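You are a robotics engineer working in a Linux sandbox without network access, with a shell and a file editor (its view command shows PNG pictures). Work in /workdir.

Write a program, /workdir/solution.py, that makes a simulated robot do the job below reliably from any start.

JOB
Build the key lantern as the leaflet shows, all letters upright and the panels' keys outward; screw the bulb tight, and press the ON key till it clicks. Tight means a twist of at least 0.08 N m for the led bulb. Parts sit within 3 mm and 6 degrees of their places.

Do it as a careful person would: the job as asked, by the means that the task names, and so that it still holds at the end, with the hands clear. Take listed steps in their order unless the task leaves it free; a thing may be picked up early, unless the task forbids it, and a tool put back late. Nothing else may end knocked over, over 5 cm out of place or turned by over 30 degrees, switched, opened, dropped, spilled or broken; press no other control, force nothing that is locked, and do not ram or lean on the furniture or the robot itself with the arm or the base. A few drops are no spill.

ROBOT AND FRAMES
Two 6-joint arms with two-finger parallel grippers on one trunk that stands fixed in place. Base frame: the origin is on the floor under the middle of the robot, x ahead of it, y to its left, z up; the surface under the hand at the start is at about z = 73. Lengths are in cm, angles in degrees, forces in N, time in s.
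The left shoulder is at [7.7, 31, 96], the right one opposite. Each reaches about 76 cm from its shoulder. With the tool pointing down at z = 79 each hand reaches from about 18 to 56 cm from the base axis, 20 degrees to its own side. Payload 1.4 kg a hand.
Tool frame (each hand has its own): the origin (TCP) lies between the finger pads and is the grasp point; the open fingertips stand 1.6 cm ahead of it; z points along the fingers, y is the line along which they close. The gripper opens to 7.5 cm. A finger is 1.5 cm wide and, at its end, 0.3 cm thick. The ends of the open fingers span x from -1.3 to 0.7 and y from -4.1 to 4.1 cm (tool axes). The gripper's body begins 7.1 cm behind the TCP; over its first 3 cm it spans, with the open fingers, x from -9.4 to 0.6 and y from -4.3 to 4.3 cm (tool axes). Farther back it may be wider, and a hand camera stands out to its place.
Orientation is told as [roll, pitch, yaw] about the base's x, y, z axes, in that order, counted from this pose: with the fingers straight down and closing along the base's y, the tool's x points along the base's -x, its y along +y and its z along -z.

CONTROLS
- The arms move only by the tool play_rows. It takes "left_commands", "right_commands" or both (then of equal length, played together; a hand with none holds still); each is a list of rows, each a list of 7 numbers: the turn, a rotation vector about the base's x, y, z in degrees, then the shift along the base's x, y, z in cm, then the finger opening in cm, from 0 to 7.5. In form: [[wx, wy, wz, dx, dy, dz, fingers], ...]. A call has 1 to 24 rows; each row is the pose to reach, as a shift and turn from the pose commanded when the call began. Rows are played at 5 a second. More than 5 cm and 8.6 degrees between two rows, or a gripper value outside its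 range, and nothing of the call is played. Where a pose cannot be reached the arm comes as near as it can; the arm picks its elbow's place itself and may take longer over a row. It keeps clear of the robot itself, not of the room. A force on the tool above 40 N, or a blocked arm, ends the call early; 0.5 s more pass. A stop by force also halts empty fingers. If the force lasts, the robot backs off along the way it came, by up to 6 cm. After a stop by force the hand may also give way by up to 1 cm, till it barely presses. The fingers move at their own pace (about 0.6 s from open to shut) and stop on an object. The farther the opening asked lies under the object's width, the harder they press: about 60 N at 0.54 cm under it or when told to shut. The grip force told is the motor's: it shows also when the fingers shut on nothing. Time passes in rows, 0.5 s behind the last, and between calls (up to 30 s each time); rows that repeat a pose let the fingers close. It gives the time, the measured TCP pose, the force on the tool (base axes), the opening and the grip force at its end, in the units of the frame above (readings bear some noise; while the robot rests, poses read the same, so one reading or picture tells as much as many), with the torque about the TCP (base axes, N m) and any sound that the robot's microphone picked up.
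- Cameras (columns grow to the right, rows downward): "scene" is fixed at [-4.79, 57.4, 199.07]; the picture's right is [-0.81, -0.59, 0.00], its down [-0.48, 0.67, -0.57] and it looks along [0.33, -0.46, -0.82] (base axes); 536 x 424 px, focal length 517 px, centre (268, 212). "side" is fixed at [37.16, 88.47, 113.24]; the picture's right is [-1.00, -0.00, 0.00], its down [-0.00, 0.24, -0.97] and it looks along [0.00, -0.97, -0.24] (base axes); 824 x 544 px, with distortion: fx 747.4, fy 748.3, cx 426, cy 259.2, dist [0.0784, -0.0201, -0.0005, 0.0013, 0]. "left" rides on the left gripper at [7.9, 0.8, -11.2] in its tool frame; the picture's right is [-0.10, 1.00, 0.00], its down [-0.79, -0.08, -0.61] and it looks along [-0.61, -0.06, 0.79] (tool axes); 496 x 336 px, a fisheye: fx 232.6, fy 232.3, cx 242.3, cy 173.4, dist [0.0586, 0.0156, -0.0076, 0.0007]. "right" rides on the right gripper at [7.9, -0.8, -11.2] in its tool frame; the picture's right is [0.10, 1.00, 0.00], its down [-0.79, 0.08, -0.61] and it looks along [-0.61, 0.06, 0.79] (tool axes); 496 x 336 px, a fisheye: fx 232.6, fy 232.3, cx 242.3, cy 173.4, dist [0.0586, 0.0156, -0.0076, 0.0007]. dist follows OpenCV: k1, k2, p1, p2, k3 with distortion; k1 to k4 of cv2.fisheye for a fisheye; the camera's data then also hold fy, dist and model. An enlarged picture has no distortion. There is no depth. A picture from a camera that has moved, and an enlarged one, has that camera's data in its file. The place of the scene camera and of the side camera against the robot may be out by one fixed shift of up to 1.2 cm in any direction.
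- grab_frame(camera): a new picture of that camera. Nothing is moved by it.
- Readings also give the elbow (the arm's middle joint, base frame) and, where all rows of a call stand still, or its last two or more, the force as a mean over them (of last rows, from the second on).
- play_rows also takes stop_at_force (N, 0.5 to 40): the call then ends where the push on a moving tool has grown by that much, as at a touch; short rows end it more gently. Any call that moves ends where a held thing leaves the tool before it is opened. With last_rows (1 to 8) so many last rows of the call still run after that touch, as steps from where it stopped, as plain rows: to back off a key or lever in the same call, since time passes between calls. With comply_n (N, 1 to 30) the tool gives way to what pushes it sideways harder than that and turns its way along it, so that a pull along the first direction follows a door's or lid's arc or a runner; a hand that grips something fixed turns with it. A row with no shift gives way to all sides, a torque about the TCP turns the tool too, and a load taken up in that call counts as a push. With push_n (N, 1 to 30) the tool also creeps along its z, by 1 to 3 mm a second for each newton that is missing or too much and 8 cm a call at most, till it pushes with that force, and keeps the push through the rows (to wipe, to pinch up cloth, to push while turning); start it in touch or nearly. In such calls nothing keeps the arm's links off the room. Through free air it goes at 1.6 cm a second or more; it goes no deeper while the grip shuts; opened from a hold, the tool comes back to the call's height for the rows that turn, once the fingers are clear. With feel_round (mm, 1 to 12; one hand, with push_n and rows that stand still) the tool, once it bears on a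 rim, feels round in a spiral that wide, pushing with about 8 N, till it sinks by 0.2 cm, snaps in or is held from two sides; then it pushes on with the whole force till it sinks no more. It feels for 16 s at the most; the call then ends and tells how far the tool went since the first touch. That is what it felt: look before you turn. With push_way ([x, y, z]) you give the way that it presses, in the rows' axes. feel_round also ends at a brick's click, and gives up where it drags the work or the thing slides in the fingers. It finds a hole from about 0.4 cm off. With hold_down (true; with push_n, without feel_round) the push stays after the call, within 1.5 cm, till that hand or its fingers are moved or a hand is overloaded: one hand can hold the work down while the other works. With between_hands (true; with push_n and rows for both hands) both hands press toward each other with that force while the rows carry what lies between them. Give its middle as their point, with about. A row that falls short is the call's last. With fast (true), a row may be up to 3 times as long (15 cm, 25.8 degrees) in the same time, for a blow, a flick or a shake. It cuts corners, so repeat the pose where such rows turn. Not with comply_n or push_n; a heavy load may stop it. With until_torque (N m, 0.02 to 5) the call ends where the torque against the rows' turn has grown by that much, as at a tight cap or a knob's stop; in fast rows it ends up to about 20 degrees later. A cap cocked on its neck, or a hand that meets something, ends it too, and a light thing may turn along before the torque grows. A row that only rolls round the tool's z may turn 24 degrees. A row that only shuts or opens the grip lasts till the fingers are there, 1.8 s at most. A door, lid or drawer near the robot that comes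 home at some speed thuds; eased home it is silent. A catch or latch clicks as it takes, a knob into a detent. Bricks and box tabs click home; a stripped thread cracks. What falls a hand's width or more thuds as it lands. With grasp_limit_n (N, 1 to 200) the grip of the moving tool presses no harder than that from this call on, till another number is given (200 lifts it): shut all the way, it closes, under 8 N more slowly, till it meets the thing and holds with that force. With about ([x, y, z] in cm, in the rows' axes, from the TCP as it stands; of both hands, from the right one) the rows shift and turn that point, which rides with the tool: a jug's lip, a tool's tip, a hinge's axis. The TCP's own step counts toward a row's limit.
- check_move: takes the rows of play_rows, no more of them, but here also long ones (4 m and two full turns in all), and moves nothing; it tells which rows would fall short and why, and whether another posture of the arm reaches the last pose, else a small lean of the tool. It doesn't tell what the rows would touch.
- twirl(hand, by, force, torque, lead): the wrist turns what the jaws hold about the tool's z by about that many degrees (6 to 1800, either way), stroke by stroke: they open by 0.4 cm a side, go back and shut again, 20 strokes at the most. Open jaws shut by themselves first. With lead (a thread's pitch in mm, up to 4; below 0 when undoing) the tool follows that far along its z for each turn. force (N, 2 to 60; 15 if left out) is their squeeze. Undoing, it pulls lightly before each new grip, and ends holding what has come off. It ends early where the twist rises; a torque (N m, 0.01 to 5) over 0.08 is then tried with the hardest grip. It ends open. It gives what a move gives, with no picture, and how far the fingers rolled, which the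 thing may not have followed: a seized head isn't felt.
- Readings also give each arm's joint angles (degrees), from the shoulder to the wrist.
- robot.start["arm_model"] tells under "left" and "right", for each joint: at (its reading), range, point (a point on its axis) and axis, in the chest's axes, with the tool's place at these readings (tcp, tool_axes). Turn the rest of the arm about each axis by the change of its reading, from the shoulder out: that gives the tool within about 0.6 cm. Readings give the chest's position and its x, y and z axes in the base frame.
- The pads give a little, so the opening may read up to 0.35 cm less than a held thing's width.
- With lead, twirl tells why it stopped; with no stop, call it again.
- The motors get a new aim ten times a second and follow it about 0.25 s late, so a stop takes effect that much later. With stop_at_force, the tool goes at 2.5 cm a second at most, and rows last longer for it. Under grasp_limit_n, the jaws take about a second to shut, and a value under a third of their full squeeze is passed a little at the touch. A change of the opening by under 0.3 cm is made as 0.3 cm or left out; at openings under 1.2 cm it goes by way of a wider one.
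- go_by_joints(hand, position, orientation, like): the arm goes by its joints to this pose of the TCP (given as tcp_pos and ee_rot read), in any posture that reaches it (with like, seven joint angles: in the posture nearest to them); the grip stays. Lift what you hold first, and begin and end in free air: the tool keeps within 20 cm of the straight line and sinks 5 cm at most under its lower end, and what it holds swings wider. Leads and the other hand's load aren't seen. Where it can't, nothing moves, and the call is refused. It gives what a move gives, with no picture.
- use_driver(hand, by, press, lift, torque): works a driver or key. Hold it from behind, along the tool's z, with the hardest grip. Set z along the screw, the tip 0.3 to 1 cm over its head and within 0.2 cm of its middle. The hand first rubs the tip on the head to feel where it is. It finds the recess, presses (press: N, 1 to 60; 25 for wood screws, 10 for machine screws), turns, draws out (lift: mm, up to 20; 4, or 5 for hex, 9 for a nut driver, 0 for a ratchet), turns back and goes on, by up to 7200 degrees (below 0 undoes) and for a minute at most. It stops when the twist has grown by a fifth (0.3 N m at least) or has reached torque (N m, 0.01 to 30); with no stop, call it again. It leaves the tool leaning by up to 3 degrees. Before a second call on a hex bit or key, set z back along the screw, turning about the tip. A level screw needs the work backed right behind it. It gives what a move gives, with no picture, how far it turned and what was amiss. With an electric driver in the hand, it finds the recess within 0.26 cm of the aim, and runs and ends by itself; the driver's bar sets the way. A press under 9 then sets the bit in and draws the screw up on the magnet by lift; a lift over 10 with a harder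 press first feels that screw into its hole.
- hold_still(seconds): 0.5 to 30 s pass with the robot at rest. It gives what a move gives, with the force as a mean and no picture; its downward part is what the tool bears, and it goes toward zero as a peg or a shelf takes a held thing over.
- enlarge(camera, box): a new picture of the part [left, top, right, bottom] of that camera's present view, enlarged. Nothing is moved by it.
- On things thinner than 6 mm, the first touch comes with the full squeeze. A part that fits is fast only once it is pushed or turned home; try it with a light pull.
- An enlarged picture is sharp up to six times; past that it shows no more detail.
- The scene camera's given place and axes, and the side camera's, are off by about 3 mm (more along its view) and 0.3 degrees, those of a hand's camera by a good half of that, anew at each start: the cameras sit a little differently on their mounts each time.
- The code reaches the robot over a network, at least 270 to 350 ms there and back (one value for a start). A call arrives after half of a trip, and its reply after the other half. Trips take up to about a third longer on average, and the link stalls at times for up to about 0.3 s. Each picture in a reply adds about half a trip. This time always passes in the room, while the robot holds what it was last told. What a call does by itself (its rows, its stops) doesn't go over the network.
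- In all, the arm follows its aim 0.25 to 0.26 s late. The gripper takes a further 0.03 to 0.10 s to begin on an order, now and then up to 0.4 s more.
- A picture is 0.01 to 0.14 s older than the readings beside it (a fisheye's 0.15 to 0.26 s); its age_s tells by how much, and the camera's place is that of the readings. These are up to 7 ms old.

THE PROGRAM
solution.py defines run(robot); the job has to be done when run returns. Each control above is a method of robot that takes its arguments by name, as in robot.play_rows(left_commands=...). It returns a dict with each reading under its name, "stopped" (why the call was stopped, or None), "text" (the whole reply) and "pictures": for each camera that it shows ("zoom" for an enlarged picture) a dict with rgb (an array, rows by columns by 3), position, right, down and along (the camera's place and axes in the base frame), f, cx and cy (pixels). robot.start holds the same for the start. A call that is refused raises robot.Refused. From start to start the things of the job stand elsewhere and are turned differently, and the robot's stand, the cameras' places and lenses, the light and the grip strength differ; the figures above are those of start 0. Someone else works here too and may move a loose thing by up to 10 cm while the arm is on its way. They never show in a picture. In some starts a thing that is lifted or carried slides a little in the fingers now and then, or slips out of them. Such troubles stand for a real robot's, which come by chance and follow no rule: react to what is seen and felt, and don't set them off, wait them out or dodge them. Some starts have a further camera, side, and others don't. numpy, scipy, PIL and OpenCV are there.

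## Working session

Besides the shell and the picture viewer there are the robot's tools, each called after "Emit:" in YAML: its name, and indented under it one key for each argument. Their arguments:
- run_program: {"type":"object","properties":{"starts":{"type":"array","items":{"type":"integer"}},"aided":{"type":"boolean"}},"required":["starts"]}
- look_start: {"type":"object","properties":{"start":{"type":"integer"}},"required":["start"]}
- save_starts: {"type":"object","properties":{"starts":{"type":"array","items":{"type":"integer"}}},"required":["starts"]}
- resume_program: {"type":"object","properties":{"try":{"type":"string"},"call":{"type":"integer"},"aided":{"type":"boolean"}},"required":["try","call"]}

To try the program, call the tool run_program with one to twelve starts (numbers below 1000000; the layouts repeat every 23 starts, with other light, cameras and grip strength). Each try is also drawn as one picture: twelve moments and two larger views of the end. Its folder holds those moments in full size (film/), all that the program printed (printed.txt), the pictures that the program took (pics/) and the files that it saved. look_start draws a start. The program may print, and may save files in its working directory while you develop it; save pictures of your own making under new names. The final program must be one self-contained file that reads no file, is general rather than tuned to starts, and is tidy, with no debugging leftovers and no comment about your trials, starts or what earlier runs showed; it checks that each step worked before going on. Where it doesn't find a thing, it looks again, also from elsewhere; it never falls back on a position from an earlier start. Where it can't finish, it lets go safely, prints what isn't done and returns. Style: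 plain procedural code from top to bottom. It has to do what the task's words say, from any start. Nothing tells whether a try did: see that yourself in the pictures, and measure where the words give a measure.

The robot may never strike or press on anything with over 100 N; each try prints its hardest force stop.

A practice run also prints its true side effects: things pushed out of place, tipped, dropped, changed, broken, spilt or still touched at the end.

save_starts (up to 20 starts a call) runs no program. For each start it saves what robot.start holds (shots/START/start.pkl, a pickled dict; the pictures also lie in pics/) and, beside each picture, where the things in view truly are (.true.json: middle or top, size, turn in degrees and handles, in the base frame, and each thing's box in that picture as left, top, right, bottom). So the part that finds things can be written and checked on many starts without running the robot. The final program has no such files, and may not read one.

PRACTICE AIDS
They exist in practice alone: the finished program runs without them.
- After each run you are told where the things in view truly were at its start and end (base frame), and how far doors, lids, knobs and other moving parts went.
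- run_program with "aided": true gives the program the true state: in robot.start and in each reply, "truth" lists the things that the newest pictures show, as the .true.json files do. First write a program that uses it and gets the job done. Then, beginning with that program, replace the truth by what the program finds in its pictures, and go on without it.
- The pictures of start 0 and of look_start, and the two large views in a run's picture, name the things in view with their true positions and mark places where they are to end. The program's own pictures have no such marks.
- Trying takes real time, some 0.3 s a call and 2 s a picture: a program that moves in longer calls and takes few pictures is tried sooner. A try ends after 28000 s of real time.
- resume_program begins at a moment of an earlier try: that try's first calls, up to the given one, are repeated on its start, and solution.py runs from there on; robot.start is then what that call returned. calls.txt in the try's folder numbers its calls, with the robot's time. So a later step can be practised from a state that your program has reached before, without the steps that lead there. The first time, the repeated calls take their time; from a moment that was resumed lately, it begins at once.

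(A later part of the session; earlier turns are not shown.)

Emit:
run_program:
  starts: [1,2,5,8]
  aided: true

```text
start 1: the program ran to its end; ended at 678 s after 353 calls; force stops 0; side effects: lantern post0 is still touched; picture: runs/029_start1/film.png
truly, at the start (base frame, cm): lantern plinth middle [47.7, -7.4, 75.7], turned -85.0 degrees; frosted tube middle [54.3, 3.5, 77.1], turned 62.0 degrees; corner post middle [60.9, -29.1, 81.1], turned 96.0 degrees; corner post middle [61.4, -34.6, 81.1], turned 6.0 degrees; corner post middle [62.0, -40.2, 81.1], turned 96.0 degrees; corner post middle [62.6, -45.8, 81.1], turned -174.0 degrees; cream key panel middle [43.1, 26.1, 79.4], turned -88.0 degrees; red key panel middle [48.5, 26.3, 79.4], turned -88.0 degrees; cream key panel middle [59.2, 26.7, 79.4], turned -88.0 degrees; red key panel middle [53.9, 26.5, 79.4], turned -88.0 degrees; top frame middle [51.3, -26.9, 74.5], turned 11.0 degrees; lantern roof middle [41.8, -52.5, 75.4], turned 42.0 degrees; led bulb middle [34.4, 35.2, 74.4], turned -140.0 degrees; red keycap middle [36.8, -31.7, 73.7], turned 35.0 degrees; panel board middle [52.0, 21.4, 74.9], turned -88.0 degrees; post board middle [53.0, -38.3, 74.5], turned -84.0 degrees
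truly, at the end (base frame, cm): lantern plinth middle [44.1, -3.2, 75.7], turned 18.0 degrees; frosted tube middle [72.9, -30.6, 75.5], turned 75.0 degrees; corner post middle [24.9, -33.2, 93.2], turned 81.0 degrees; corner post middle [61.0, -34.5, 81.1], turned 7.0 degrees; corner post middle [61.7, -40.0, 81.1], turned 97.0 degrees; corner post middle [62.3, -45.6, 81.1], turned -173.0 degrees; cream key panel middle [43.1, 26.1, 79.4], turned -88.0 degrees; red key panel middle [48.5, 26.3, 79.4], turned -88.0 degrees; cream key panel middle [59.2, 26.7, 79.4], turned -88.0 degrees; red key panel middle [53.9, 26.5, 79.4], turned -88.0 degrees; top frame middle [50.9, -26.9, 74.5], turned 12.0 degrees; lantern roof middle [41.7, -52.6, 75.4], turned 43.0 degrees; led bulb middle [43.6, -1.7, 79.9], turned 42.0 degrees; red keycap middle [46.2, -9.8, 77.4], turned 18.0 degrees; post board middle [52.7, -38.3, 74.5], turned -83.0 degrees
ere("plinth") @ SEATS[kind(name)], obstacles(None, [name]))
  File "/workdir/src/80_planning.py", line 113, in waypoints
    poses, settled = stopovers(name)
                     ~~~~~~~~~^^^^^^
  File "/workdir/src/80_planning.py", line 98, in stopovers
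    rests = {"keycap": np.r_[rests[[0] * 6], rests[1] @ QUARTERS], "tube": products(rests[[0, 0, 3]], FLIPS)}.get(name, rests[:1])
                                             ~~~~~^^^
IndexError: index 1 is out of bounds for axis 0 with size 1

cpu 55 placed 3

start 2: the program ran to its end; ended at 450 s after 243 calls; force stops 0; side effects: none; picture: runs/029_start2/film.png
truly, at the start (base frame, cm): lantern plinth middle [45.6, -2.5, 75.7], turned -110.0 degrees; frosted tube middle [55.8, 22.0, 77.9], turned -18.0 degrees; corner post middle [53.5, -20.6, 81.1], turned 90.0 degrees; corner post middle [53.5, -26.2, 81.1], turned 0.0 degrees; corner post middle [53.5, -31.8, 81.1], turned 90.0 degrees; corner post middle [53.5, -37.4, 81.1], turned 180.0 degrees; cream key panel middle [36.2, 34.1, 79.4], turned -95.0 degrees; red key panel middle [41.6, 33.6, 79.4], turned -95.0 degrees; cream key panel middle [52.3, 32.6, 79.4], turned -95.0 degrees; red key panel middle [46.9, 33.1, 79.4], turned -95.0 degrees; top frame middle [40.8, -23.8, 74.5], turned -90.0 degrees; lantern roof middle [31.7, -36.9, 75.4], turned -172.0 degrees; led bulb middle [25.4, 28.4, 74.4], turned 40.0 degrees; red keycap middle [58.2, -41.2, 73.9], turned -9.0 degrees; post board middle [44.8, -29.0, 74.5], turned -90.0 degrees; panel board middle [44.5, 28.3, 74.9], turned -95.0 degrees
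truly, at the end (base frame, cm): lantern plinth middle [36.3, -0.9, 75.7], turned 73.0 degrees; frosted tube middle [55.8, 22.0, 77.9], turned -18.0 degrees; corner post middle [53.5, -20.6, 81.1], turned 90.0 degrees; corner post middle [53.5, -26.2, 81.1], turned 0.0 degrees; corner post middle [53.5, -31.8, 81.1], turned 90.0 degrees; corner post middle [53.5, -37.4, 81.1], turned 180.0 degrees; cream key panel middle [36.2, 34.1, 79.4], turned -95.0 degrees; red key panel middle [41.6, 33.6, 79.4], turned -95.0 degrees; cream key panel middle [52.3, 32.6, 79.4], turned -95.0 degrees; red key panel middle [46.9, 33.1, 79.4], turned -95.0 degrees; top frame middle [40.8, -23.8, 74.5], turned -90.0 degrees; lantern roof middle [31.7, -36.9, 75.4], turned -172.0 degrees; led bulb middle [25.4, 28.4, 74.4], turned 40.0 degrees; red keycap middle [42.9, -2.9, 77.4], turned 73.0 degrees; post board middle [44.8, -29.0, 74.5], turned -90.0 degrees; lantern leaflet middle [74.6, 6.0, 86.3], turned -83.0 degrees
oals, scene)
  File "/workdir/src/80_planning.py", line 113, in waypoints
    poses, settled = stopovers(name)
                     ~~~~~~~~~^^^^^^
  File "/workdir/src/80_planning.py", line 98, in stopovers
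    rests = {"keycap": np.r_[rests[[0] * 6], rests[1] @ QUARTERS], "tube": products(rests[[0, 0, 3]], FLIPS)}.get(name, rests[:1])
                                                                                    ~~~~~^^^^^^^^^^^
IndexError: index 3 is out of bounds for axis 0 with size 2

cpu 48 placed 1

start 5: the program ran to its end; ended at 658 s after 373 calls; force stops 0; side effects: none; picture: runs/029_start5/film.png
truly, at the start (base frame, cm): lantern plinth middle [52.7, -10.7, 75.7], turned -149.0 degrees; frosted tube middle [64.3, 7.4, 77.2], turned 39.0 degrees; corner post middle [58.1, -34.0, 81.1], turned 86.0 degrees; corner post middle [57.6, -39.6, 81.1], turned -4.0 degrees; corner post middle [57.2, -45.2, 81.1], turned 86.0 degrees; corner post middle [56.8, -50.8, 81.1], turned 176.0 degrees; cream key panel middle [40.3, 24.4, 79.4], turned -96.0 degrees; red key panel middle [45.7, 23.8, 79.4], turned -96.0 degrees; cream key panel middle [56.4, 22.6, 79.4], turned -96.0 degrees; red key panel middle [51.1, 23.2, 79.4], turned -96.0 degrees; top frame middle [48.3, -34.9, 74.5], turned -100.0 degrees; lantern roof middle [38.3, -52.0, 75.5], turned -32.0 degrees; led bulb middle [35.6, 5.2, 74.4], turned -68.0 degrees; red keycap middle [50.1, -52.0, 74.6], turned 7.0 degrees; post board middle [48.7, -41.7, 74.5], turned -94.0 degrees; panel board middle [48.5, 18.4, 74.9], turned -96.0 degrees
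truly, at the end (base frame, cm): lantern plinth middle [41.1, -6.4, 75.7], turned 88.0 degrees; frosted tube middle [64.3, 7.4, 77.2], turned 39.0 degrees; corner post middle [58.1, -34.0, 81.1], turned 86.0 degrees; corner post middle [57.6, -39.6, 81.1], turned -4.0 degrees; corner post middle [57.2, -45.2, 81.1], turned 86.0 degrees; corner post middle [56.8, -50.8, 81.1], turned 176.0 degrees; cream key panel middle [40.3, 24.4, 79.4], turned -96.0 degrees; red key panel middle [45.7, 23.8, 79.4], turned -96.0 degrees; cream key panel middle [56.4, 22.6, 79.4], turned -96.0 degrees; red key panel middle [51.1, 23.2, 79.4], turned -96.0 degrees; top frame middle [48.3, -34.9, 74.5], turned -100.0 degrees; lantern roof middle [38.3, -52.0, 75.5], turned -32.0 degrees; led bulb middle [35.6, 5.2, 74.4], turned -68.0 degrees; red keycap middle [48.6, -8.3, 77.1], turned -70.0 degrees; panel board middle [48.5, 18.4, 74.9], turned -96.0 degrees; lantern leaflet middle [79.8, -8.2, 86.3], turned -79.0 degrees
me, seats[[order[row]]] if len(names) > 1 else seats)
    ~~~~~~~^^^^^^^^^^^^^^^^^^^^^^^^^^^^^^^^^^^^^^^^^^^^^^^^^^^^^^^^^^^^^^^^^
  File "/workdir/src/95_job.py", line 40, in persist
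    return step(name, *arguments)
  File "/workdir/src/95_job.py", line 64, in install
    FASTENINGS.get(name, lambda: None)()
    ~~~~~~~~~~~~~~~~~~~~~~~~~~~~~~~~~~^^
  File "/workdir/src/90_skills.py", line 251, in press_key
    raise Trouble("the ON key has not clicked")
lib.Trouble: the ON key has not clicked

cpu 55 placed 0

start 8: the program ran to its end; ended at 104 s after 58 calls; force stops 0; side effects: none; picture: runs/029_start8/film.png
truly, at the start (base frame, cm): lantern plinth middle [48.3, -6.5, 75.7], turned 145.0 degrees; frosted tube middle [62.4, 12.7, 77.9], turned 115.0 degrees; corner post middle [61.3, -31.2, 81.1], turned 78.0 degrees; corner post middle [60.1, -36.7, 81.1], turned -12.0 degrees; corner post middle [58.9, -42.2, 81.1], turned 78.0 degrees; corner post middle [57.7, -47.6, 81.1], turned 168.0 degrees; cream key panel middle [41.9, 25.8, 79.4], turned -84.0 degrees; red key panel middle [47.2, 26.4, 79.4], turned -84.0 degrees; cream key panel middle [58.0, 27.4, 79.4], turned -84.0 degrees; red key panel middle [52.6, 26.9, 79.4], turned -84.0 degrees; top frame middle [45.5, -27.8, 74.5], turned 21.0 degrees; lantern roof middle [38.6, -41.2, 75.5], turned 174.0 degrees; led bulb middle [41.8, 16.9, 75.3], turned -147.0 degrees; red keycap middle [46.6, -44.6, 74.6], turned -135.0 degrees; post board middle [51.0, -37.6, 74.5], turned -102.0 degrees
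truly, at the end (base frame, cm): lantern plinth middle [48.3, -6.5, 75.7], turned 145.0 degrees; frosted tube middle [62.4, 12.7, 77.9], turned 115.0 degrees; corner post middle [61.3, -31.2, 81.1], turned 78.0 degrees; corner post middle [60.1, -36.7, 81.1], turned -12.0 degrees; corner post middle [58.9, -42.2, 81.1], turned 78.0 degrees; corner post middle [57.7, -47.6, 81.1], turned 168.0 degrees; cream key panel middle [41.9, 25.8, 79.4], turned -84.0 degrees; red key panel middle [47.2, 26.4, 79.4], turned -84.0 degrees; cream key panel middle [58.0, 27.4, 79.4], turned -84.0 degrees; red key panel middle [52.6, 26.9, 79.4], turned -84.0 degrees; top frame middle [45.5, -27.8, 74.5], turned 21.0 degrees; lantern roof middle [38.6, -41.2, 75.5], turned 174.0 degrees; led bulb middle [41.8, 16.9, 75.3], turned -147.0 degrees; red keycap middle [46.6, -44.6, 74.6], turned -135.0 degrees; panel board middle [51.1, 21.7, 74.9], turned -84.0 degrees; post board middle [51.0, -37.6, 74.5], turned -102.0 degrees
80_planning.py", line 185, in <genexpr>
    total = sum(least_pairing(direct_costs(names, plinths), seats_allowed(names))[1] for names in (POSTS, PANELS))
                ~~~~~~~~~~~~~^^^^^^^^^^^^^^^^^^^^^^^^^^^^^^^^^^^^^^^^^^^^^^^^^^^^
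  File "/workdir/src/80_planning.py", line 161, in least_pairing
    totals = np.minimum(costs, 300)[..., range(4), orders].sum(-1)
             ~~~~~~~~~~~~~~~~~~~~~~^^^^^^^^^^^^^^^^^^^^^^^
IndexError: arrays used as indices must be of integer (or boolean) type

cpu 16 placed 0
```

```bash
cd /workdir; cat > dev/l.sh <<'EOF'
#!/bin/bash
# l.sh RUN [from] [to]: the log without routine lines
awk -v a=${2:-0} -v b=${3:-99999} '$1>=a && $1<=b' /workdir/runs/$1/log.txt | grep -v -E ' wide |refit .*\[ *(0\.[6-9][0-9]*|1\.) +1\. |hover|closed|sunk|onward' | sed 's/  */ /g' | cut -c1-130
EOF
chmod +x dev/l.sh; dev/l.sh 029_start8; dev/l.sh 029_start2
```

```text
 1 c6 t=7 identify plinth [ 0.79 42.67 9.42 1. ]
 2 c7 t=7 identify post board [ 0.74 158.44 158.44 0.53]
 3 c7 t=7 identify leaflet [ 0. -inf -inf 1.]
 6 c11 t=15 identify leaflet [ 0.93 43.46 43.46 0.88]
 8 c14 t=19 identify panel board [ 0.76 162.44 162.44 0.9 ]
 9 c15 t=19 identify bulb [0.8 7.13 7.13 1. ]
 10 c16 t=19 identify tube [ 0.97 27.62 27.62 1. ]
 15 c26 t=42 identify frame [ 0.78 44.98 44.98 1. ]
 17 c30 t=51 identify keycap [0.74 6.18 1.66 1. ]
 18 c31 t=51 identify roof [ 0.72 26.42 26.42 1. ]
 19 c33 t=58 identify plinth [ 0.76 52.18 41.94 0.97]
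 20 c35 t=62 identify keycap [0.81 8.13 4.05 1. ]
 21 c38 t=72 identify bulb [0.77 5.67 5.67 1. ]
 22 c40 t=76 identify tube [ 0.93 25.66 25.66 1. ]
 23 c43 t=86 identify frame [ 0.8 41.1 41.1 1. ]
 24 c45 t=89 identify roof [ 0.73 27.36 27.36 1. ]
 25 c48 t=91 rack post 1 (np.float64(7.9), np.False_, False)
 26 c49 t=91 rack post 2 (np.float64(10.9), np.False_, False)
 27 c50 t=91 rack post 3 (np.float64(1.0), np.False_, False)
 28 c51 t=91 rack post 4 (np.float64(0.4), np.True_, False)
 29 c55 t=100 rack panel 1 (np.float64(60.5), np.False_, (12, np.float64(0.6666666666666666)))
 30 c56 t=100 rack panel 2 (np.float64(53.0), np.False_, (12, np.float64(1.0)))
 31 c57 t=100 rack panel 3 (np.float64(35.4), np.False_, (8, np.float64(1.0)))
 32 c58 t=100 rack panel 4 (np.float64(15.8), np.False_, (4, np.float64(0.5)))
 33 c58 t=100 SURVEYED 
 1 c6 t=7 identify plinth [ 0.77 35.95 26.17 1. ]
 2 c7 t=7 identify post board [ 0.73 89.92 89.92 0.7 ]
 3 c7 t=7 identify leaflet [0. -inf -inf 0.92]
 6 c11 t=15 identify leaflet [ 0.89 32.93 32.93 1. ]
 8 c14 t=18 identify panel board [ 0.74 198.76 198.76 0.75]
 9 c15 t=18 identify bulb [0.64 0.95 0.95 1. ]
 11 c19 t=29 identify bulb [0.79 6.42 6.42 1. ]
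 12 c20 t=29 identify tube [ 0.19 -13.64 -13.64 0. ]
 15 c25 t=38 identify tube [ 0.9 24.16 24.16 1. ]
 17 c28 t=43 identify frame [ 0.78 40.86 40.86 1. ]
 19 c32 t=53 identify roof [ 0.82 36.48 36.48 1. ]
 22 c37 t=60 identify keycap [0.82 7.4 0. 1. ]
 23 c39 t=66 identify plinth [ 0.7 47.11 47.01 1. ]
 24 c41 t=70 identify plinth [ 0.76 53.68 37.5 1. ]
 25 c43 t=75 identify keycap [0.82 7.7 0. 1. ]
 26 c46 t=84 identify bulb [0.86 7.56 7.56 1. ]
 27 c48 t=89 identify tube [ 0.93 25.46 25.46 1. ]
 28 c51 t=98 identify frame [ 0.86 37.22 37.22 1. ]
 29 c53 t=101 identify roof [ 0.94 47.57 47.57 1. ]
 30 c56 t=104 rack post 1 (np.float64(3.8), np.False_, False)
 31 c57 t=104 rack post 2 (np.float64(10.7), np.True_, False)
 32 c58 t=104 rack post 3 (np.float64(4.3), np.False_, False)
 33 c59 t=104 rack post 4 (np.float64(3.5), np.False_, False)
 34 c63 t=112 rack panel 1 (np.float64(35.1), np.False_, (12, np.float64(0.0)))
 35 c64 t=112 rack panel 2 (np.float64(45.3), np.False_, (12, np.float64(1.0)))
 36 c65 t=112 rack panel 3 (np.float64(31.3), np.False_, (8, np.float64(0.5)))
 37 c66 t=112 rack panel 4 (np.float64(20.4), np.False_, (4, np.float64(0.0)))
 38 c66 t=112 SURVEYED 
 39 c66 t=112 site [ 35.36 -0.31 71.54 170.27 820.68]
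 43 c78 t=138 refit plinth [ 0.85 4. 27.6 38.76 37.43]
 45 c88 t=157 identify plinth [ 0.74 48.26 34.75 1. ]
 46 c88 t=157 DONE plinth 
 47 c88 t=157 plan keycap ('right', 190, 11, True)
 48 c90 t=165 refit keycap [0.75 4. 5.42 5.45 5.35]
 54 c107 t=199 identify keycap [0.72 5.45 0.01 1. ]
 55 c109 t=204 identify keycap [0.75 7.14 0.76 1. ]
 56 c109 t=204 left keycap [ 10.98 11.66 -2.07 116.12 -28.05 108.96]
 57 c109 t=204 plan keycap ('left', 96, 22, True)
 58 c111 t=210 refit keycap [0.78 4. 6.02 6.02 5.8 ]
 64 c127 t=237 identify keycap [0.8 9.33 3.06 1. ]
 65 c127 t=237 left keycap [ 15.76 1.31 -3.77 2.02 0.13 110.44]
 66 c127 t=237 plan keycap ('left', 24, 7, False)
 75 c142 t=264 landed keycap [-0.19 0.04 -0.03 -0.02 0.31 -0.19]
 79 c148 t=275 left keycap [-0.11 -0.03 0.08 -0.31 -0.32 0.13]
 82 c162 t=305 pressed (30, False, array([ 0.73, 0.59, -1.03]))
 83 c165 t=308 refit keycap [ 0.79 12. 5.18 7.01 7.16]
 84 c165 t=308 pressed keycap [ 0. -0. 0.17 0.76 -0.72 4.73]
 85 c165 t=308 TROUBLE keycap the ON key has not clicked
 88 c171 t=315 refit keycap [0.75 4. 5.28 5.5 5.22]
 89 c178 t=330 pressed (30, False, array([ 1.46, 1.37, -2.92]))
 90 c181 t=333 refit keycap [ 0.27 4. -5.51 -5.34 -inf]
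 91 c181 t=333 pressed keycap [ 0.12 -0.01 0.16 0.65 -0.82 4.86]
 92 c181 t=333 TROUBLE keycap the ON key has not clicked
 93 c183 t=336 refit keycap [ 0.24 1. -5.91 -inf -inf]
 94 c185 t=341 refit keycap [ 0.2 1. -7.21 -inf -inf]
 95 c187 t=341 identify keycap [0.75 5.41 0.01 1. ]
 96 c189 t=347 identify keycap [0.7 5.25 0.44 1. ]
 97 c189 t=347 plan keycap ('left', 96, 59, True)
 98 c193 t=362 refit keycap [ 0.86 4. 10.05 10.73 10.03]
101 c200 t=371 refit keycap [0.79 4. 4.92 5.11 4.5 ]
104 c208 t=387 identify keycap [ 0.88 11.48 3.64 1. ]
105 c208 t=387 left keycap [ 15.02 10.82 -3.79 -0.67 1.39 -67.35]
106 c208 t=387 plan keycap ('left', 26, 9, False)
107 c210 t=392 refit keycap [ 0.79 12. 7.37 7.87 7.9 ]
115 c224 t=415 landed keycap [-0.09 -0.15 -0.02 -0.52 0.03 -0.01]
118 c229 t=421 left keycap [-0.02 -0.11 0.06 -0.22 -0. -0.19]
121 c240 t=447 pressed (23, True, array([ 0.42, 0.51, -0.77]))
123 c243 t=450 pressed keycap [ 0. -0.06 0.06 0.17 -0.54 0.07]
124 c243 t=450 DONE keycap 
```

```bash
cd /workdir && wc -l src/*.py dev/*.py && ls runs | tail -20
```

```text
    97 src/10_geometry.py
   212 src/20_shapes.py
    77 src/30_kinematics.py
   143 src/40_belief.py
   287 src/50_motion.py
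   244 src/60_vision.py
   288 src/70_finding.py
   212 src/80_planning.py
   305 src/90_skills.py
   110 src/95_job.py
    39 dev/a1.py
    23 dev/a2.py
    18 dev/a3.py
    23 dev/a4.py
    24 dev/a5.py
    15 dev/a6.py
     7 dev/a7.py
    20 dev/a8.py
    36 dev/a9.py
    43 dev/b1.py
    33 dev/b2.py
    15 dev/b3.py
    41 dev/dims.py
    46 dev/ex.py
    13 dev/f1.py
    15 dev/f2.py
    48 dev/feas.py
    11 dev/feas2.py
    16 dev/feas3.py
    45 dev/kin.py
    75 dev/lib.py
    14 dev/main.py
    12 dev/mont.py
    27 dev/p1.py
     6 dev/p2.py
    18 dev/p3.py
    12 dev/p4.py
     8 dev/p5.py
     5 dev/q1.py
    20 dev/q2.py
     8 dev/q3.py
    15 dev/q4.py
    25 dev/q5.py
    10 dev/r1.py
    12 dev/s1.py
     8 dev/s2.py
     9 dev/sub.py
     9 dev/top.py
     7 dev/v.py
    77 dev/vis0.py
     9 dev/w.py
  2892 total
021_start19
021_start2
021_start22
021_start3
021_start5
021_start6
021_start7
022_start0
022_start3
022_start5
023_start0
024_start0
025_start0
026_start3
027_start3
028_start3
029_start1
029_start2
029_start5
029_start8
```

```bash
cd /workdir && cat src/10_geometry.py src/20_shapes.py src/30_kinematics.py
```

```text
"""Builds the key lantern and presses its ON key.

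Lengths are in cm and angles in degrees. A pose is a 4 x 4 matrix, and a twist is a small turn (radians)
and shift. The hand cameras match edge models of the parts. One Kalman filter holds the parts' poses and
the errors of the arms, so every picture also calibrates the arm that took it.
"""
import itertools
from types import SimpleNamespace

import cv2
import numpy as np
from scipy.spatial import ConvexHull
from scipy.spatial.transform import Rotation

cv2.setNumThreads(1)
norm = np.linalg.norm
random = np.random.default_rng(0)
HANDS = ("left", "right")
OTHER = {"left": "right", "right": "left"}
TABLE = 73.0


class Trouble(Exception):
    """A step did not work."""


# ---------------------------------------------------------------- poses (all take arrays as well)

def shift(x=0.0, y=0.0, z=0.0):
    steps = np.stack(np.broadcast_arrays(x, y, z), -1)
    poses = np.tile(np.eye(4), steps.shape[:-1] + (1, 1))
    poses[..., :3, 3] = steps
    return poses


def turn(x=0.0, y=0.0, z=0.0):
    vectors = np.radians(np.stack(np.broadcast_arrays(x, y, z), -1))
    poses = np.tile(np.eye(4), vectors.shape[:-1] + (1, 1))
    poses[..., :3, :3] = Rotation.from_rotvec(vectors.reshape(-1, 3)).as_matrix().reshape(vectors.shape + (3,))
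    return poses


def turn_of(poses):
    """The rotation vectors of poses."""
    matrices = poses[..., :3, :3]
    return Rotation.from_matrix(matrices.reshape(-1, 3, 3)).as_rotvec(degrees=True).reshape(matrices.shape[:-1])


def inverse(poses):
    return np.linalg.inv(poses)


def products(*factors):
    """Every product of one pose from each factor."""
    result = np.eye(4)[None]
    for factor in factors:
        result = (result[:, None] @ np.reshape(factor, (1, -1, 4, 4))).reshape(-1, 4, 4)
    return result


def carry(poses, points):
    return np.asarray(points, float) @ np.swapaxes(poses[..., :3, :3], -1, -2) + poses[..., None, :3, 3]


def unit(vectors):
    return vectors / np.maximum(norm(vectors, axis=-1, keepdims=True), 1e-9)


def twisted(twist):
    return shift(*twist[3:]) @ turn(*np.degrees(twist[:3]))


def adjoint(pose):
    """Maps a twist in the pose's own frame to the frame that the pose is given in."""
    axes = pose[:3, :3]
    return np.block([[axes, np.zeros((3, 3))], [np.cross(pose[:3, 3], axes.T).T, axes]])


def yaw_of(pose):
    return np.degrees(np.arctan2(pose[1, 0] - pose[0, 1], pose[0, 0] + pose[1, 1]))


def tilt_of(poses):
    return np.degrees(np.arccos(np.clip(poses[..., 2, 2], -1, 1)))


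def between(start, end, shares):
    """Poses on the straight way from start to end."""
    shares = np.asarray(shares, float)
    poses = turn(*np.outer(turn_of(end @ inverse(start)), shares)) @ start
    poses[:, :3, 3] = start[:3, 3] + np.outer(shares, end[:3, 3] - start[:3, 3])
    return poses


QUARTERS = turn(z=[0, 90, 180, 270])
DOWN = turn(y=180)


# ---------------------------------------------------------------- shapes
# A shape holds lists of: lines (sharp edges), cones and balls (round outlines), hulls (what hides things),
# bounds (what a hand must not hit) and spots (points of a known colour).

def shape(*parts, **own):
    keys = ("lines", "cones", "balls", "hulls", "bounds", "spots")
    return {key: [item for part in parts + (own,) for item in part.get(key, [])] for key in keys}


def oblong(width, depth, z, x=0.0, y=0.0):
    return np.array([[x + a * width / 2, y + b * depth / 2, z] for a, b in ((1, 1), (-1, 1), (-1, -1), (1, -1))])


def square(side, z, x=0.0, y=0.0):
    return oblong(side, side, z, x, y)


def circle(radius, z, x=0.0, y=0.0, count=24):
    angles = np.linspace(0, 2 * np.pi, count, endpoint=False)
    return np.c_[x + radius * np.cos(angles), y + radius * np.sin(angles), np.full(count, z)]


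def wires(*rings):
    """The edges round each ring and from each ring to the next."""
    pairs = [(ring, np.roll(ring, 1, 0)) for ring in rings] + list(zip(rings, rings[1:]))
    return {"lines": [line for pair in pairs for line in np.stack(pair, 1)]}


def hull(*rings):
    return {"hulls": [np.unique(ConvexHull(np.concatenate(rings)).equations.round(6), axis=0)]}


def bound(*rings, rounded=False):
    low, high = np.concatenate(rings).min(0), np.concatenate(rings).max(0)
    half = (high - low) / 2
    return {"bounds": [np.r_[low + half, (0, 0, half[2], half[0]) if rounded else (*half, 0)]]}


def block(*rings):
    return shape(wires(*rings), hull(*rings), bound(*rings))


def lathe(*profile, x=0.0, y=0.0, rims=True):
    """A convex turned body from (radius, z) pairs."""
    rings = [circle(radius, z, x, y) for radius, z in profile]
    return shape(*[wires(ring) for ring in rings if rims], hull(*rings), bound(*rings, rounded=True),
                 cones=[(x, y, *low, *high) for low, high in zip(profile, profile[1:])])


def spots(colour, weight, *points):
    return {"spots": [(colour, weight, np.concatenate(points))]}


def around(ring, count=3):
    """Points spread along a ring's sides."""
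    return np.concatenate([ring + share * (np.roll(ring, 1, 0) - ring) for share in np.arange(count) / count])


def plinth_shape(width=14.0, depth=17.2, height=3.0, hole=1.06, bore=0.71, socket=1.3, socket_top=2.22,
                 collar=2.16, collar_top=0.8, chamfer=0.2, housing=1.5, housing_top=0.5, stem=0.5, stem_top=0.95):
    top = oblong(width, depth, 0, 0, -1.6)
    return shape(
        block(top - (0, 0, height), top), *[wires(square(hole, 0, x, y)) for x, y, _ in square(10, 0)],
        lathe((collar, 0), (collar, collar_top - chamfer), (collar - chamfer, collar_top)),
        lathe((socket, collar_top), (socket, socket_top)), wires(circle(bore, socket_top)),
        block(square(housing, 0, *SWITCH), square(housing, housing_top, *SWITCH)),
        block(square(stem, housing_top, *SWITCH), square(stem, stem_top, *SWITCH)),
        spots("walnut", 0.7, around(oblong(12.5, 15.5, 0, 0, -1.6), 5), around(square(7, 0))),
        spots("white", 0.3, circle(1, socket_top, count=8)),
        spots("walnut", -0.5, around(oblong(17, 20.2, -1.5, 0, -1.6), 5)))


def board_shape(width=25.0, depth=24.0, height=0.9):
    return shape(block(oblong(width, depth, -height), oblong(width, depth, 0)),
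                 spots("green", 1, around(oblong(23.5, 22.5, 0), 10)),
                 spots("green", -1, around(oblong(27, 26, 0), 10)))


def post_board_shape(length=21.0, width=2.8, height=2.1, y=8.73):
    rack = oblong(length, width, height, 0, y)
    return shape(board_shape(), block(rack * (1, 1, 0), rack), spots("green", -0.6, around(rack, 6)),
                 spots("green", 0.3, around(oblong(18, 3, 0, 0, 3), 5)))


def panel_board_shape(span=5.03, rail=0.74, length=18.9, height=3.0, x=7.5, y=-6.0, ring=1.6, bore=0.73, top=1.43):
    rails = [oblong(rail, length, height, -5 + side * span) for side in (-1, 1)]
    sheets = [oblong(7, 0, z, -5, row) for row in PANEL_ROWS for z in (9, 10.5)]
    return shape(board_shape(), *[block(rail * (1, 1, 0), rail) for rail in rails],
                 lathe((ring, 0), (ring, top), x=x, y=y), wires(circle(bore, top, x, y)),
                 spots("yellow", 0.7, *sheets), spots("green", -0.3, circle(1.2, top, x, y, 8)))


def post_shape(side=1.8, height=11.2, groove=0.49, floor=0.37, peg=0.71, peg_top=12.33, tip=0.35, chamfer=0.19,
               tenon=1.0, tenon_end=-2.0):
    """The origin is at the foot of the body, and the grooves face +x and +y."""
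    s, g, f = side / 2, groove / 2, floor
    section = np.array([(-s, -s, 0), (s, -s, 0), (s, -g, 0), (f, -g, 0), (f, g, 0), (s, g, 0), (s, s, 0),
                        (g, s, 0), (g, f, 0), (-g, f, 0), (-g, s, 0), (-s, s, 0)])
    pieces = [(-s, f, -s, f), (-s, s, -s, -g), (-s, -g, -s, s), (g, s, g, s)]
    return shape(
        wires(section, section + (0, 0, height)), bound(section, section + (0, 0, height)),
        *[hull(list(itertools.product(piece[:2], piece[2:], (0, height)))) for piece in pieces],
        block(square(peg, height), square(peg, peg_top - chamfer), square(tip, peg_top)),
        block(square(tenon - 2 * chamfer, tenon_end), square(tenon, tenon_end + chamfer), square(tenon, 0)),
        spots("beech", 1, np.outer(np.arange(-1, 12), (0, 0, 1))), spots("beech", -1, *[square(4.4, z) for z in (1, 5, 10)]))


def panel_shape(width=9.1, height=11.0, thick=0.41, pitch=1.92, row=1.71, key=1.745, face=1.325, rise=0.965):
    """The origin is at the middle of the lower edge, and the keys face -y."""
    keys = [carry(shift((i - 1.5) * pitch, -thick / 2, row + j * pitch) @ turn(x=90), [square(key, 0), square(face, rise)])
            for i in range(4) for j in range(4)]
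    return shape(block(oblong(width, thick, 0), oblong(width, thick, height)), bound(*np.concatenate(keys)),
                 *[shape(wires(*rings), hull(*rings)) for rings in keys],
                 spots("yellow", 1, around(oblong(8, 0, 9)), around(oblong(8, 0, 10.4)), np.linspace((-4.2, 0, 0.5), (4.2, 0, 0.5), 4)),
                 spots("yellow", -1, around(oblong(9, 0, 12)), [(x, 0, z) for x in (-5.5, 5.5) for z in (1, 5, 10)]))


def frame_shape(side=12.6, height=1.18, window=7.2, hole=0.78):
    bar = oblong(side, (side - window) / 2, 0, 0, (side + window) / 4)
    bars = [carry(quarter, [bar, bar + (0, 0, height)]) for quarter in QUARTERS]
    return shape(wires(square(side, 0), square(side, height)), wires(square(window, 0), square(window, height)),
                 *[wires(square(hole, height, x, y)) for x, y, _ in square(10, 0)],
                 *[shape(hull(*rings), bound(*rings)) for rings in bars],
                 spots("walnut", 1, around(square(11.5, height), 5), around(square(8.3, height), 4)),
                 spots("walnut", -0.5, around(square(4.5, 0.6))), spots("walnut", -0.5, around(square(15, 0.6), 5)))


def roof_shape(side=8.24, edge=0.34, top=7.63, height=0.67, plug=7.0, depth=0.7, stem=0.5, neck=1.5, knob=0.9, crown=2.6):
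    """The origin is under the plate, where it rests on the frame."""
    return shape(block(square(side, 0), square(side, edge), square(top, height)),
                 block(square(plug, -depth), square(plug, 0)), lathe((stem, height), (stem, neck)),
                 lathe((knob, neck), (knob, crown - 0.2), (knob - 0.2, crown)),
                 spots("beech", 0.5, around(square(6.8, height), 4), around(square(4, height))),
                 spots("brass", 0.5, circle(0.5, 2, count=8)), spots("beech", -0.4, around(square(10, 0), 4)),
                 spots("brass", -0.5, circle(2, 1, count=8)))


def tube_shape(outer=2.5, inner=2.2, height=8.0):
    """The origin is at the middle."""
    ends = (-height / 2, height / 2)
    return shape(lathe(*[(outer, z) for z in ends]), *[wires(circle(inner, z)) for z in ends],
                 spots("white", 1, *[circle(2.2, z, count=8) for z in (-3.6, -1.2, 1.2, 3.6)]),
                 spots("white", -0.8, *[circle(4.2, z, count=8) for z in (-5.2, 0, 5.2)]))


def bulb_shape(globe=1.75, waist=1.3, waist_z=-1.25, neck=0.72, neck_z=-2.48, base=0.66, base_z=-3.73, tip=0.3, end=-4.05):
    """The origin is at the middle of the globe, and the screw base points along -z."""
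    rings = [circle(globe * np.cos(angle), globe * np.sin(angle), count=10) for angle in np.linspace(-1.2, 1.2, 5)]
    return shape(hull(*rings), bound(*rings, rounded=True), {"balls": [globe]},
                 lathe((neck, neck_z), (waist, waist_z), rims=False), wires(circle(neck, neck_z)),
                 lathe((tip, end), (base, base_z), (base, neck_z), rims=False), wires(circle(base, base_z)),
                 spots("white", 0.7, circle(1.2, 0, count=8), circle(0.5, 1.1, count=4)),
                 spots("white", 0.3, circle(0.3, -2.3, count=4)),
                 spots("white", -1, circle(3, 0, count=8), circle(1.5, 2.7, count=4), circle(2, -3, count=4)))


def keycap_shape(side=1.75, waist=0.92, top=1.485, height=1.37, mouth=0.85, tall=0.643, o_x=-0.313, o_wide=0.617,
                 n_x=0.328, n_wide=0.516, pen=0.124):
    """The origin is at the middle of the underside, and the word ON stands upright along +y."""
    a, b, c = n_wide / 2, tall / 2, n_wide / 2 - pen
    letter_n = np.array([(-a, -b), (-c, -b), (-c, b - 0.2), (c, -b), (a, -b), (a, b), (c, b), (c, 0.2 - b), (-c, b), (-a, b)])
    letter_o = [circle(1, 0, count=12) * (o_wide / 2 - inset, b - inset, 0) + (o_x, 0, height) for inset in (0, pen)]
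    return shape(block(square(side, 0), square(side, waist), square(top, height)), wires(square(mouth, 0)),
                 *[wires(ring) for ring in letter_o],
                 wires(np.c_[letter_n + (n_x, 0), np.full(10, height)]),
                 spots("red", 1, square(1.3, 0.2), square(1.1, 0.9), around(square(0.6, 0.5))),
                 spots("red", -1, circle(2, 0.7, count=8), square(2, -0.9), square(2, 2.3)))


def leaflet_shape(width=42.0, length=29.7):
    """The origin is at the middle of the lower edge, and the print faces -y."""
    sheet, low = oblong(width, 0.2, 0, 0, 0.1), [(x, 0, z) for x in (-1, 1) for z in (1, 3, 5, 7, 9)]
    return shape(wires(np.r_[sheet[2:], sheet[:1:-1] + (0, 0, length)]), hull(sheet, sheet + (0, 0, length)),
                 bound(sheet, sheet + (0, 3, length)),
                 spots("white", 1, np.linspace((-20, 0, 0.6), (20, 0, 0.6), 14), np.multiply(low, (20.3, 1, 1))),
                 spots("white", -1, np.linspace((-20, -1, -0.5), (20, -1, -0.5), 14), np.multiply(low, (22, 1, 1))))


def hand_hulls(opening):
    """What the fingers and the palm hide, in the tool's frame."""
    x, z, thick = np.transpose([(0.75, 1.7, 0.4), (-0.55, 1.7, 0.4), (-1.4, 0.7, 0.6), (-4.8, -2.3, 1.9),
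                                (0.75, -4.5, 2.8), (-7, -4.5, 2.8)])
    inner = np.full(len(x), opening / 2 - 0.12)
    sides = [hull(np.c_[x, side * inner, z], np.c_[x, side * (opening / 2 + thick), z]) for side in (-1, 1)]
    return shape(*sides, hull(*[oblong(10.4, max(opening + 5.8, 8.8), z, -4.4) for z in (-3.9, -14)]))["hulls"]


SWITCH = (0.0, -8.5)
PANEL_ROWS = (-8.1, -2.7, 2.7, 8.1)
POSTS = [f"post {number}" for number in range(1, 5)]
PANELS = [f"panel {number}" for number in range(1, 5)]
SHAPES = {"plinth": plinth_shape(), "post board": post_board_shape(), "panel board": panel_board_shape(),
          "keycap": keycap_shape(), "bulb": bulb_shape(), "tube": tube_shape(), "frame": frame_shape(),
          "roof": roof_shape(), "leaflet": leaflet_shape(),
          **dict.fromkeys(POSTS, post_shape()), **dict.fromkeys(PANELS, panel_shape())}
SUPPORTS = ("plinth", "post board", "panel board")
STANDING = (*SUPPORTS, "leaflet")

# The ways a thing can rest on a level top, and by how many degrees it may be tilted out of them.
RESTS = {"plinth": ([shift(z=3.2)], 0.1), "post board": ([shift(z=0.9)], 0.1), "panel board": ([shift(z=0.9)], 0.1),
         "leaflet": ([turn(x=-27)], 1), "frame": ([shift()], 3), "roof": ([shift(z=0.7), shift(z=2.2) @ turn(x=152)], 7),
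         "keycap": ([shift(), shift(z=0.9) @ turn(x=90), shift(z=0.5) @ turn(x=35), shift(z=1.35) @ turn(x=180)], 9),
         "bulb": ([shift(z=1.75) @ turn(x=72), shift(z=4)], 12),
         "tube": ([shift(z=z) @ turn(x=tilt) for z, tilt in ((4, 0), (4.3, 30), (4, 60), (2.5, 90))], 10),
         **dict.fromkeys(POSTS, ([shift(z=0.9) @ turn(x=90)], 4)),
         **dict.fromkeys(PANELS, ([shift(z=0.2) @ turn(x=-90), shift(z=1.17) @ turn(x=90)], 6))}


def kind(name):
    return name.rstrip(" 1234")


# ---------------------------------------------------------------- the arms' build (the right mirrors the left)

LOWEST = np.array([-148, -88, 2, -88, 2, -118.0])
HIGHEST = np.array([173, 118, 175, 88, 178, 118.0])
UPPER_ARM, FOREARM, WRIST, TOOL = 26.4, (24.5, 6.0), 7.4, np.array([4.4, 0, 16.63])
SHOULDER = np.array([6, 30, 96.0])
STIFFNESS = np.array([80, 80, 80, 10, 10, 10.0])  # N m per radian
MIRROR = {"left": np.eye(4), "right": np.diag([1.0, -1, 1, 1])}


def links(hand, joints):
    """The poses of upper arm, forearm, wrist and tool."""
    q = np.moveaxis(np.asarray(joints, float), -1, 0)
    upper = shift(*SHOULDER) @ turn(z=-q[0]) @ shift(2) @ turn(y=q[1])
    fore = upper @ shift(z=UPPER_ARM) @ turn(y=q[2] - 90)
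    wrist = fore @ shift(FOREARM[0], 0, FOREARM[1]) @ turn(y=q[3] - 90)
    tool = wrist @ shift(z=-WRIST) @ turn(x=q[4] - 90) @ turn(z=q[5]) @ DOWN @ shift(*TOOL)
    return [MIRROR[hand] @ link @ MIRROR[hand] for link in (upper, fore, wrist, tool)]


def forward(hand, joints):
    return links(hand, joints)[-1]


def backward(hand, poses):
    """The joint angles for tool poses, and the room left before the arm is stretched (about in degrees)."""
    poses = MIRROR[hand] @ poses @ MIRROR[hand]
    axes = poses[..., :3, :3]
    x, y, z = np.moveaxis(poses[..., :3, 3] - axes @ TOOL - SHOULDER, -1, 0)
    heading = np.arctan2(y, x)
    cos, sin = np.cos(heading)[..., None], np.sin(heading)[..., None]
    ahead, aside = cos * axes[..., 0, :] + sin * axes[..., 1, :], cos * axes[..., 1, :] - sin * axes[..., 0, :]
    pitch = np.arctan2(-ahead[..., 2], -axes[..., 2, 2])
    out, up = np.hypot(x, y) - 2 + WRIST * np.sin(pitch), z + WRIST * np.cos(pitch)
    reach, fore = np.hypot(out, up), np.hypot(*FOREARM)
    bend = np.arccos(np.clip((reach ** 2 - UPPER_ARM ** 2 - fore ** 2) / (2 * UPPER_ARM * fore), -1, 1))
    shoulder = np.arctan2(out, up) - np.arctan2(fore * np.sin(bend), UPPER_ARM + fore * np.cos(bend))
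    elbow = bend + np.arctan2(FOREARM[1], FOREARM[0])
    joints = [-heading, shoulder, elbow, pitch + np.pi - shoulder - elbow, np.arccos(np.clip(-aside[..., 2], -1, 1)),
              np.arctan2(-aside[..., 0], aside[..., 1])]
    return np.degrees(np.stack(joints, -1)), 6 * (UPPER_ARM + fore - reach)


def jacobian(hand, joints):
    """The tool's twist in the base frame, about the base's origin, per degree of each joint."""
    poses = forward(hand, joints + np.r_[np.zeros((1, 6)), 0.001 * np.eye(6)])
    steps = poses[1:] @ inverse(poses[0])
    return np.c_[np.radians(turn_of(steps)), steps[:, :3, 3]].T / 0.001


def gravity(joints):
    """How the arm's weight loads each joint, roughly."""
    upper, fore, wrist = np.sin(np.radians(np.cumsum(joints[..., 1:4], -1) - (0, 13.8, 0))).T
    loads = np.zeros(np.shape(joints))
    loads[..., 3] = 0.15 * wrist * np.sin(np.radians(joints[..., 4]))
    loads[..., 2] = loads[..., 3] + 0.45 * fore
    loads[..., 1] = loads[..., 2] + 0.8 * upper
    return loads


# Balls that fill the arm, as (x, y, z, radius) in the frame of their link.
FINGER_BALLS = np.array([(x, radius, z, radius) for z, radius, row in (
    (1.42, 0.18, (-0.28, 0.1, 0.48)), (0.8, 0.28, (-0.85, -0.25, 0.38)), (0, 0.38, (-1.5, -0.6, 0.28)),
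    (-1, 0.6, (-2.3, -1.1, 0.05)), (-2.2, 0.87, (-3.3, -1.8, -0.2)), (-3.6, 1.15, (-5.5, -3, -0.5)),
    (-5, 1.35, (-8.2, -5.7, -3.2, -0.7))) for x in row])
LINK_BALLS = [np.array(balls, float) for balls in (
    [(0, 0, z, 5) for z in (12, 19, 26)],
    [(x, 0, 6, 4.5) for x in (4, 10, 16)] + [(21, 0, 3, 4.5)],
    [(0, 0, 0, 4.5), (0, 0, -7.4, 4), (4.5, 0, -7.4, 3.4), (7, 0, -7.4, 3.4), (0, 0, -4, 4)],
    [(x, y, -6.6, 1.35) for x in (-8.2, -5.7, -3.2, -0.7) for y in (-3.1, -1, 1, 3.1)]
    + [(-4.4, 0, -10, 3.3), (-4.4, 0, -13, 3.3), (-8.3, 0, -9, 1.8), (9, 0, -12.5, 2.6)]
    + [(x, 0, -12.3, 1.1) for x in (0, 2, 4, 6)])]


def hand_balls(opening):
    return np.concatenate(LINK_BALLS[3:] + [(FINGER_BALLS + (0, opening / 2, 0, 0)) * (1, side, 1, 1) for side in (-1, 1)])
```

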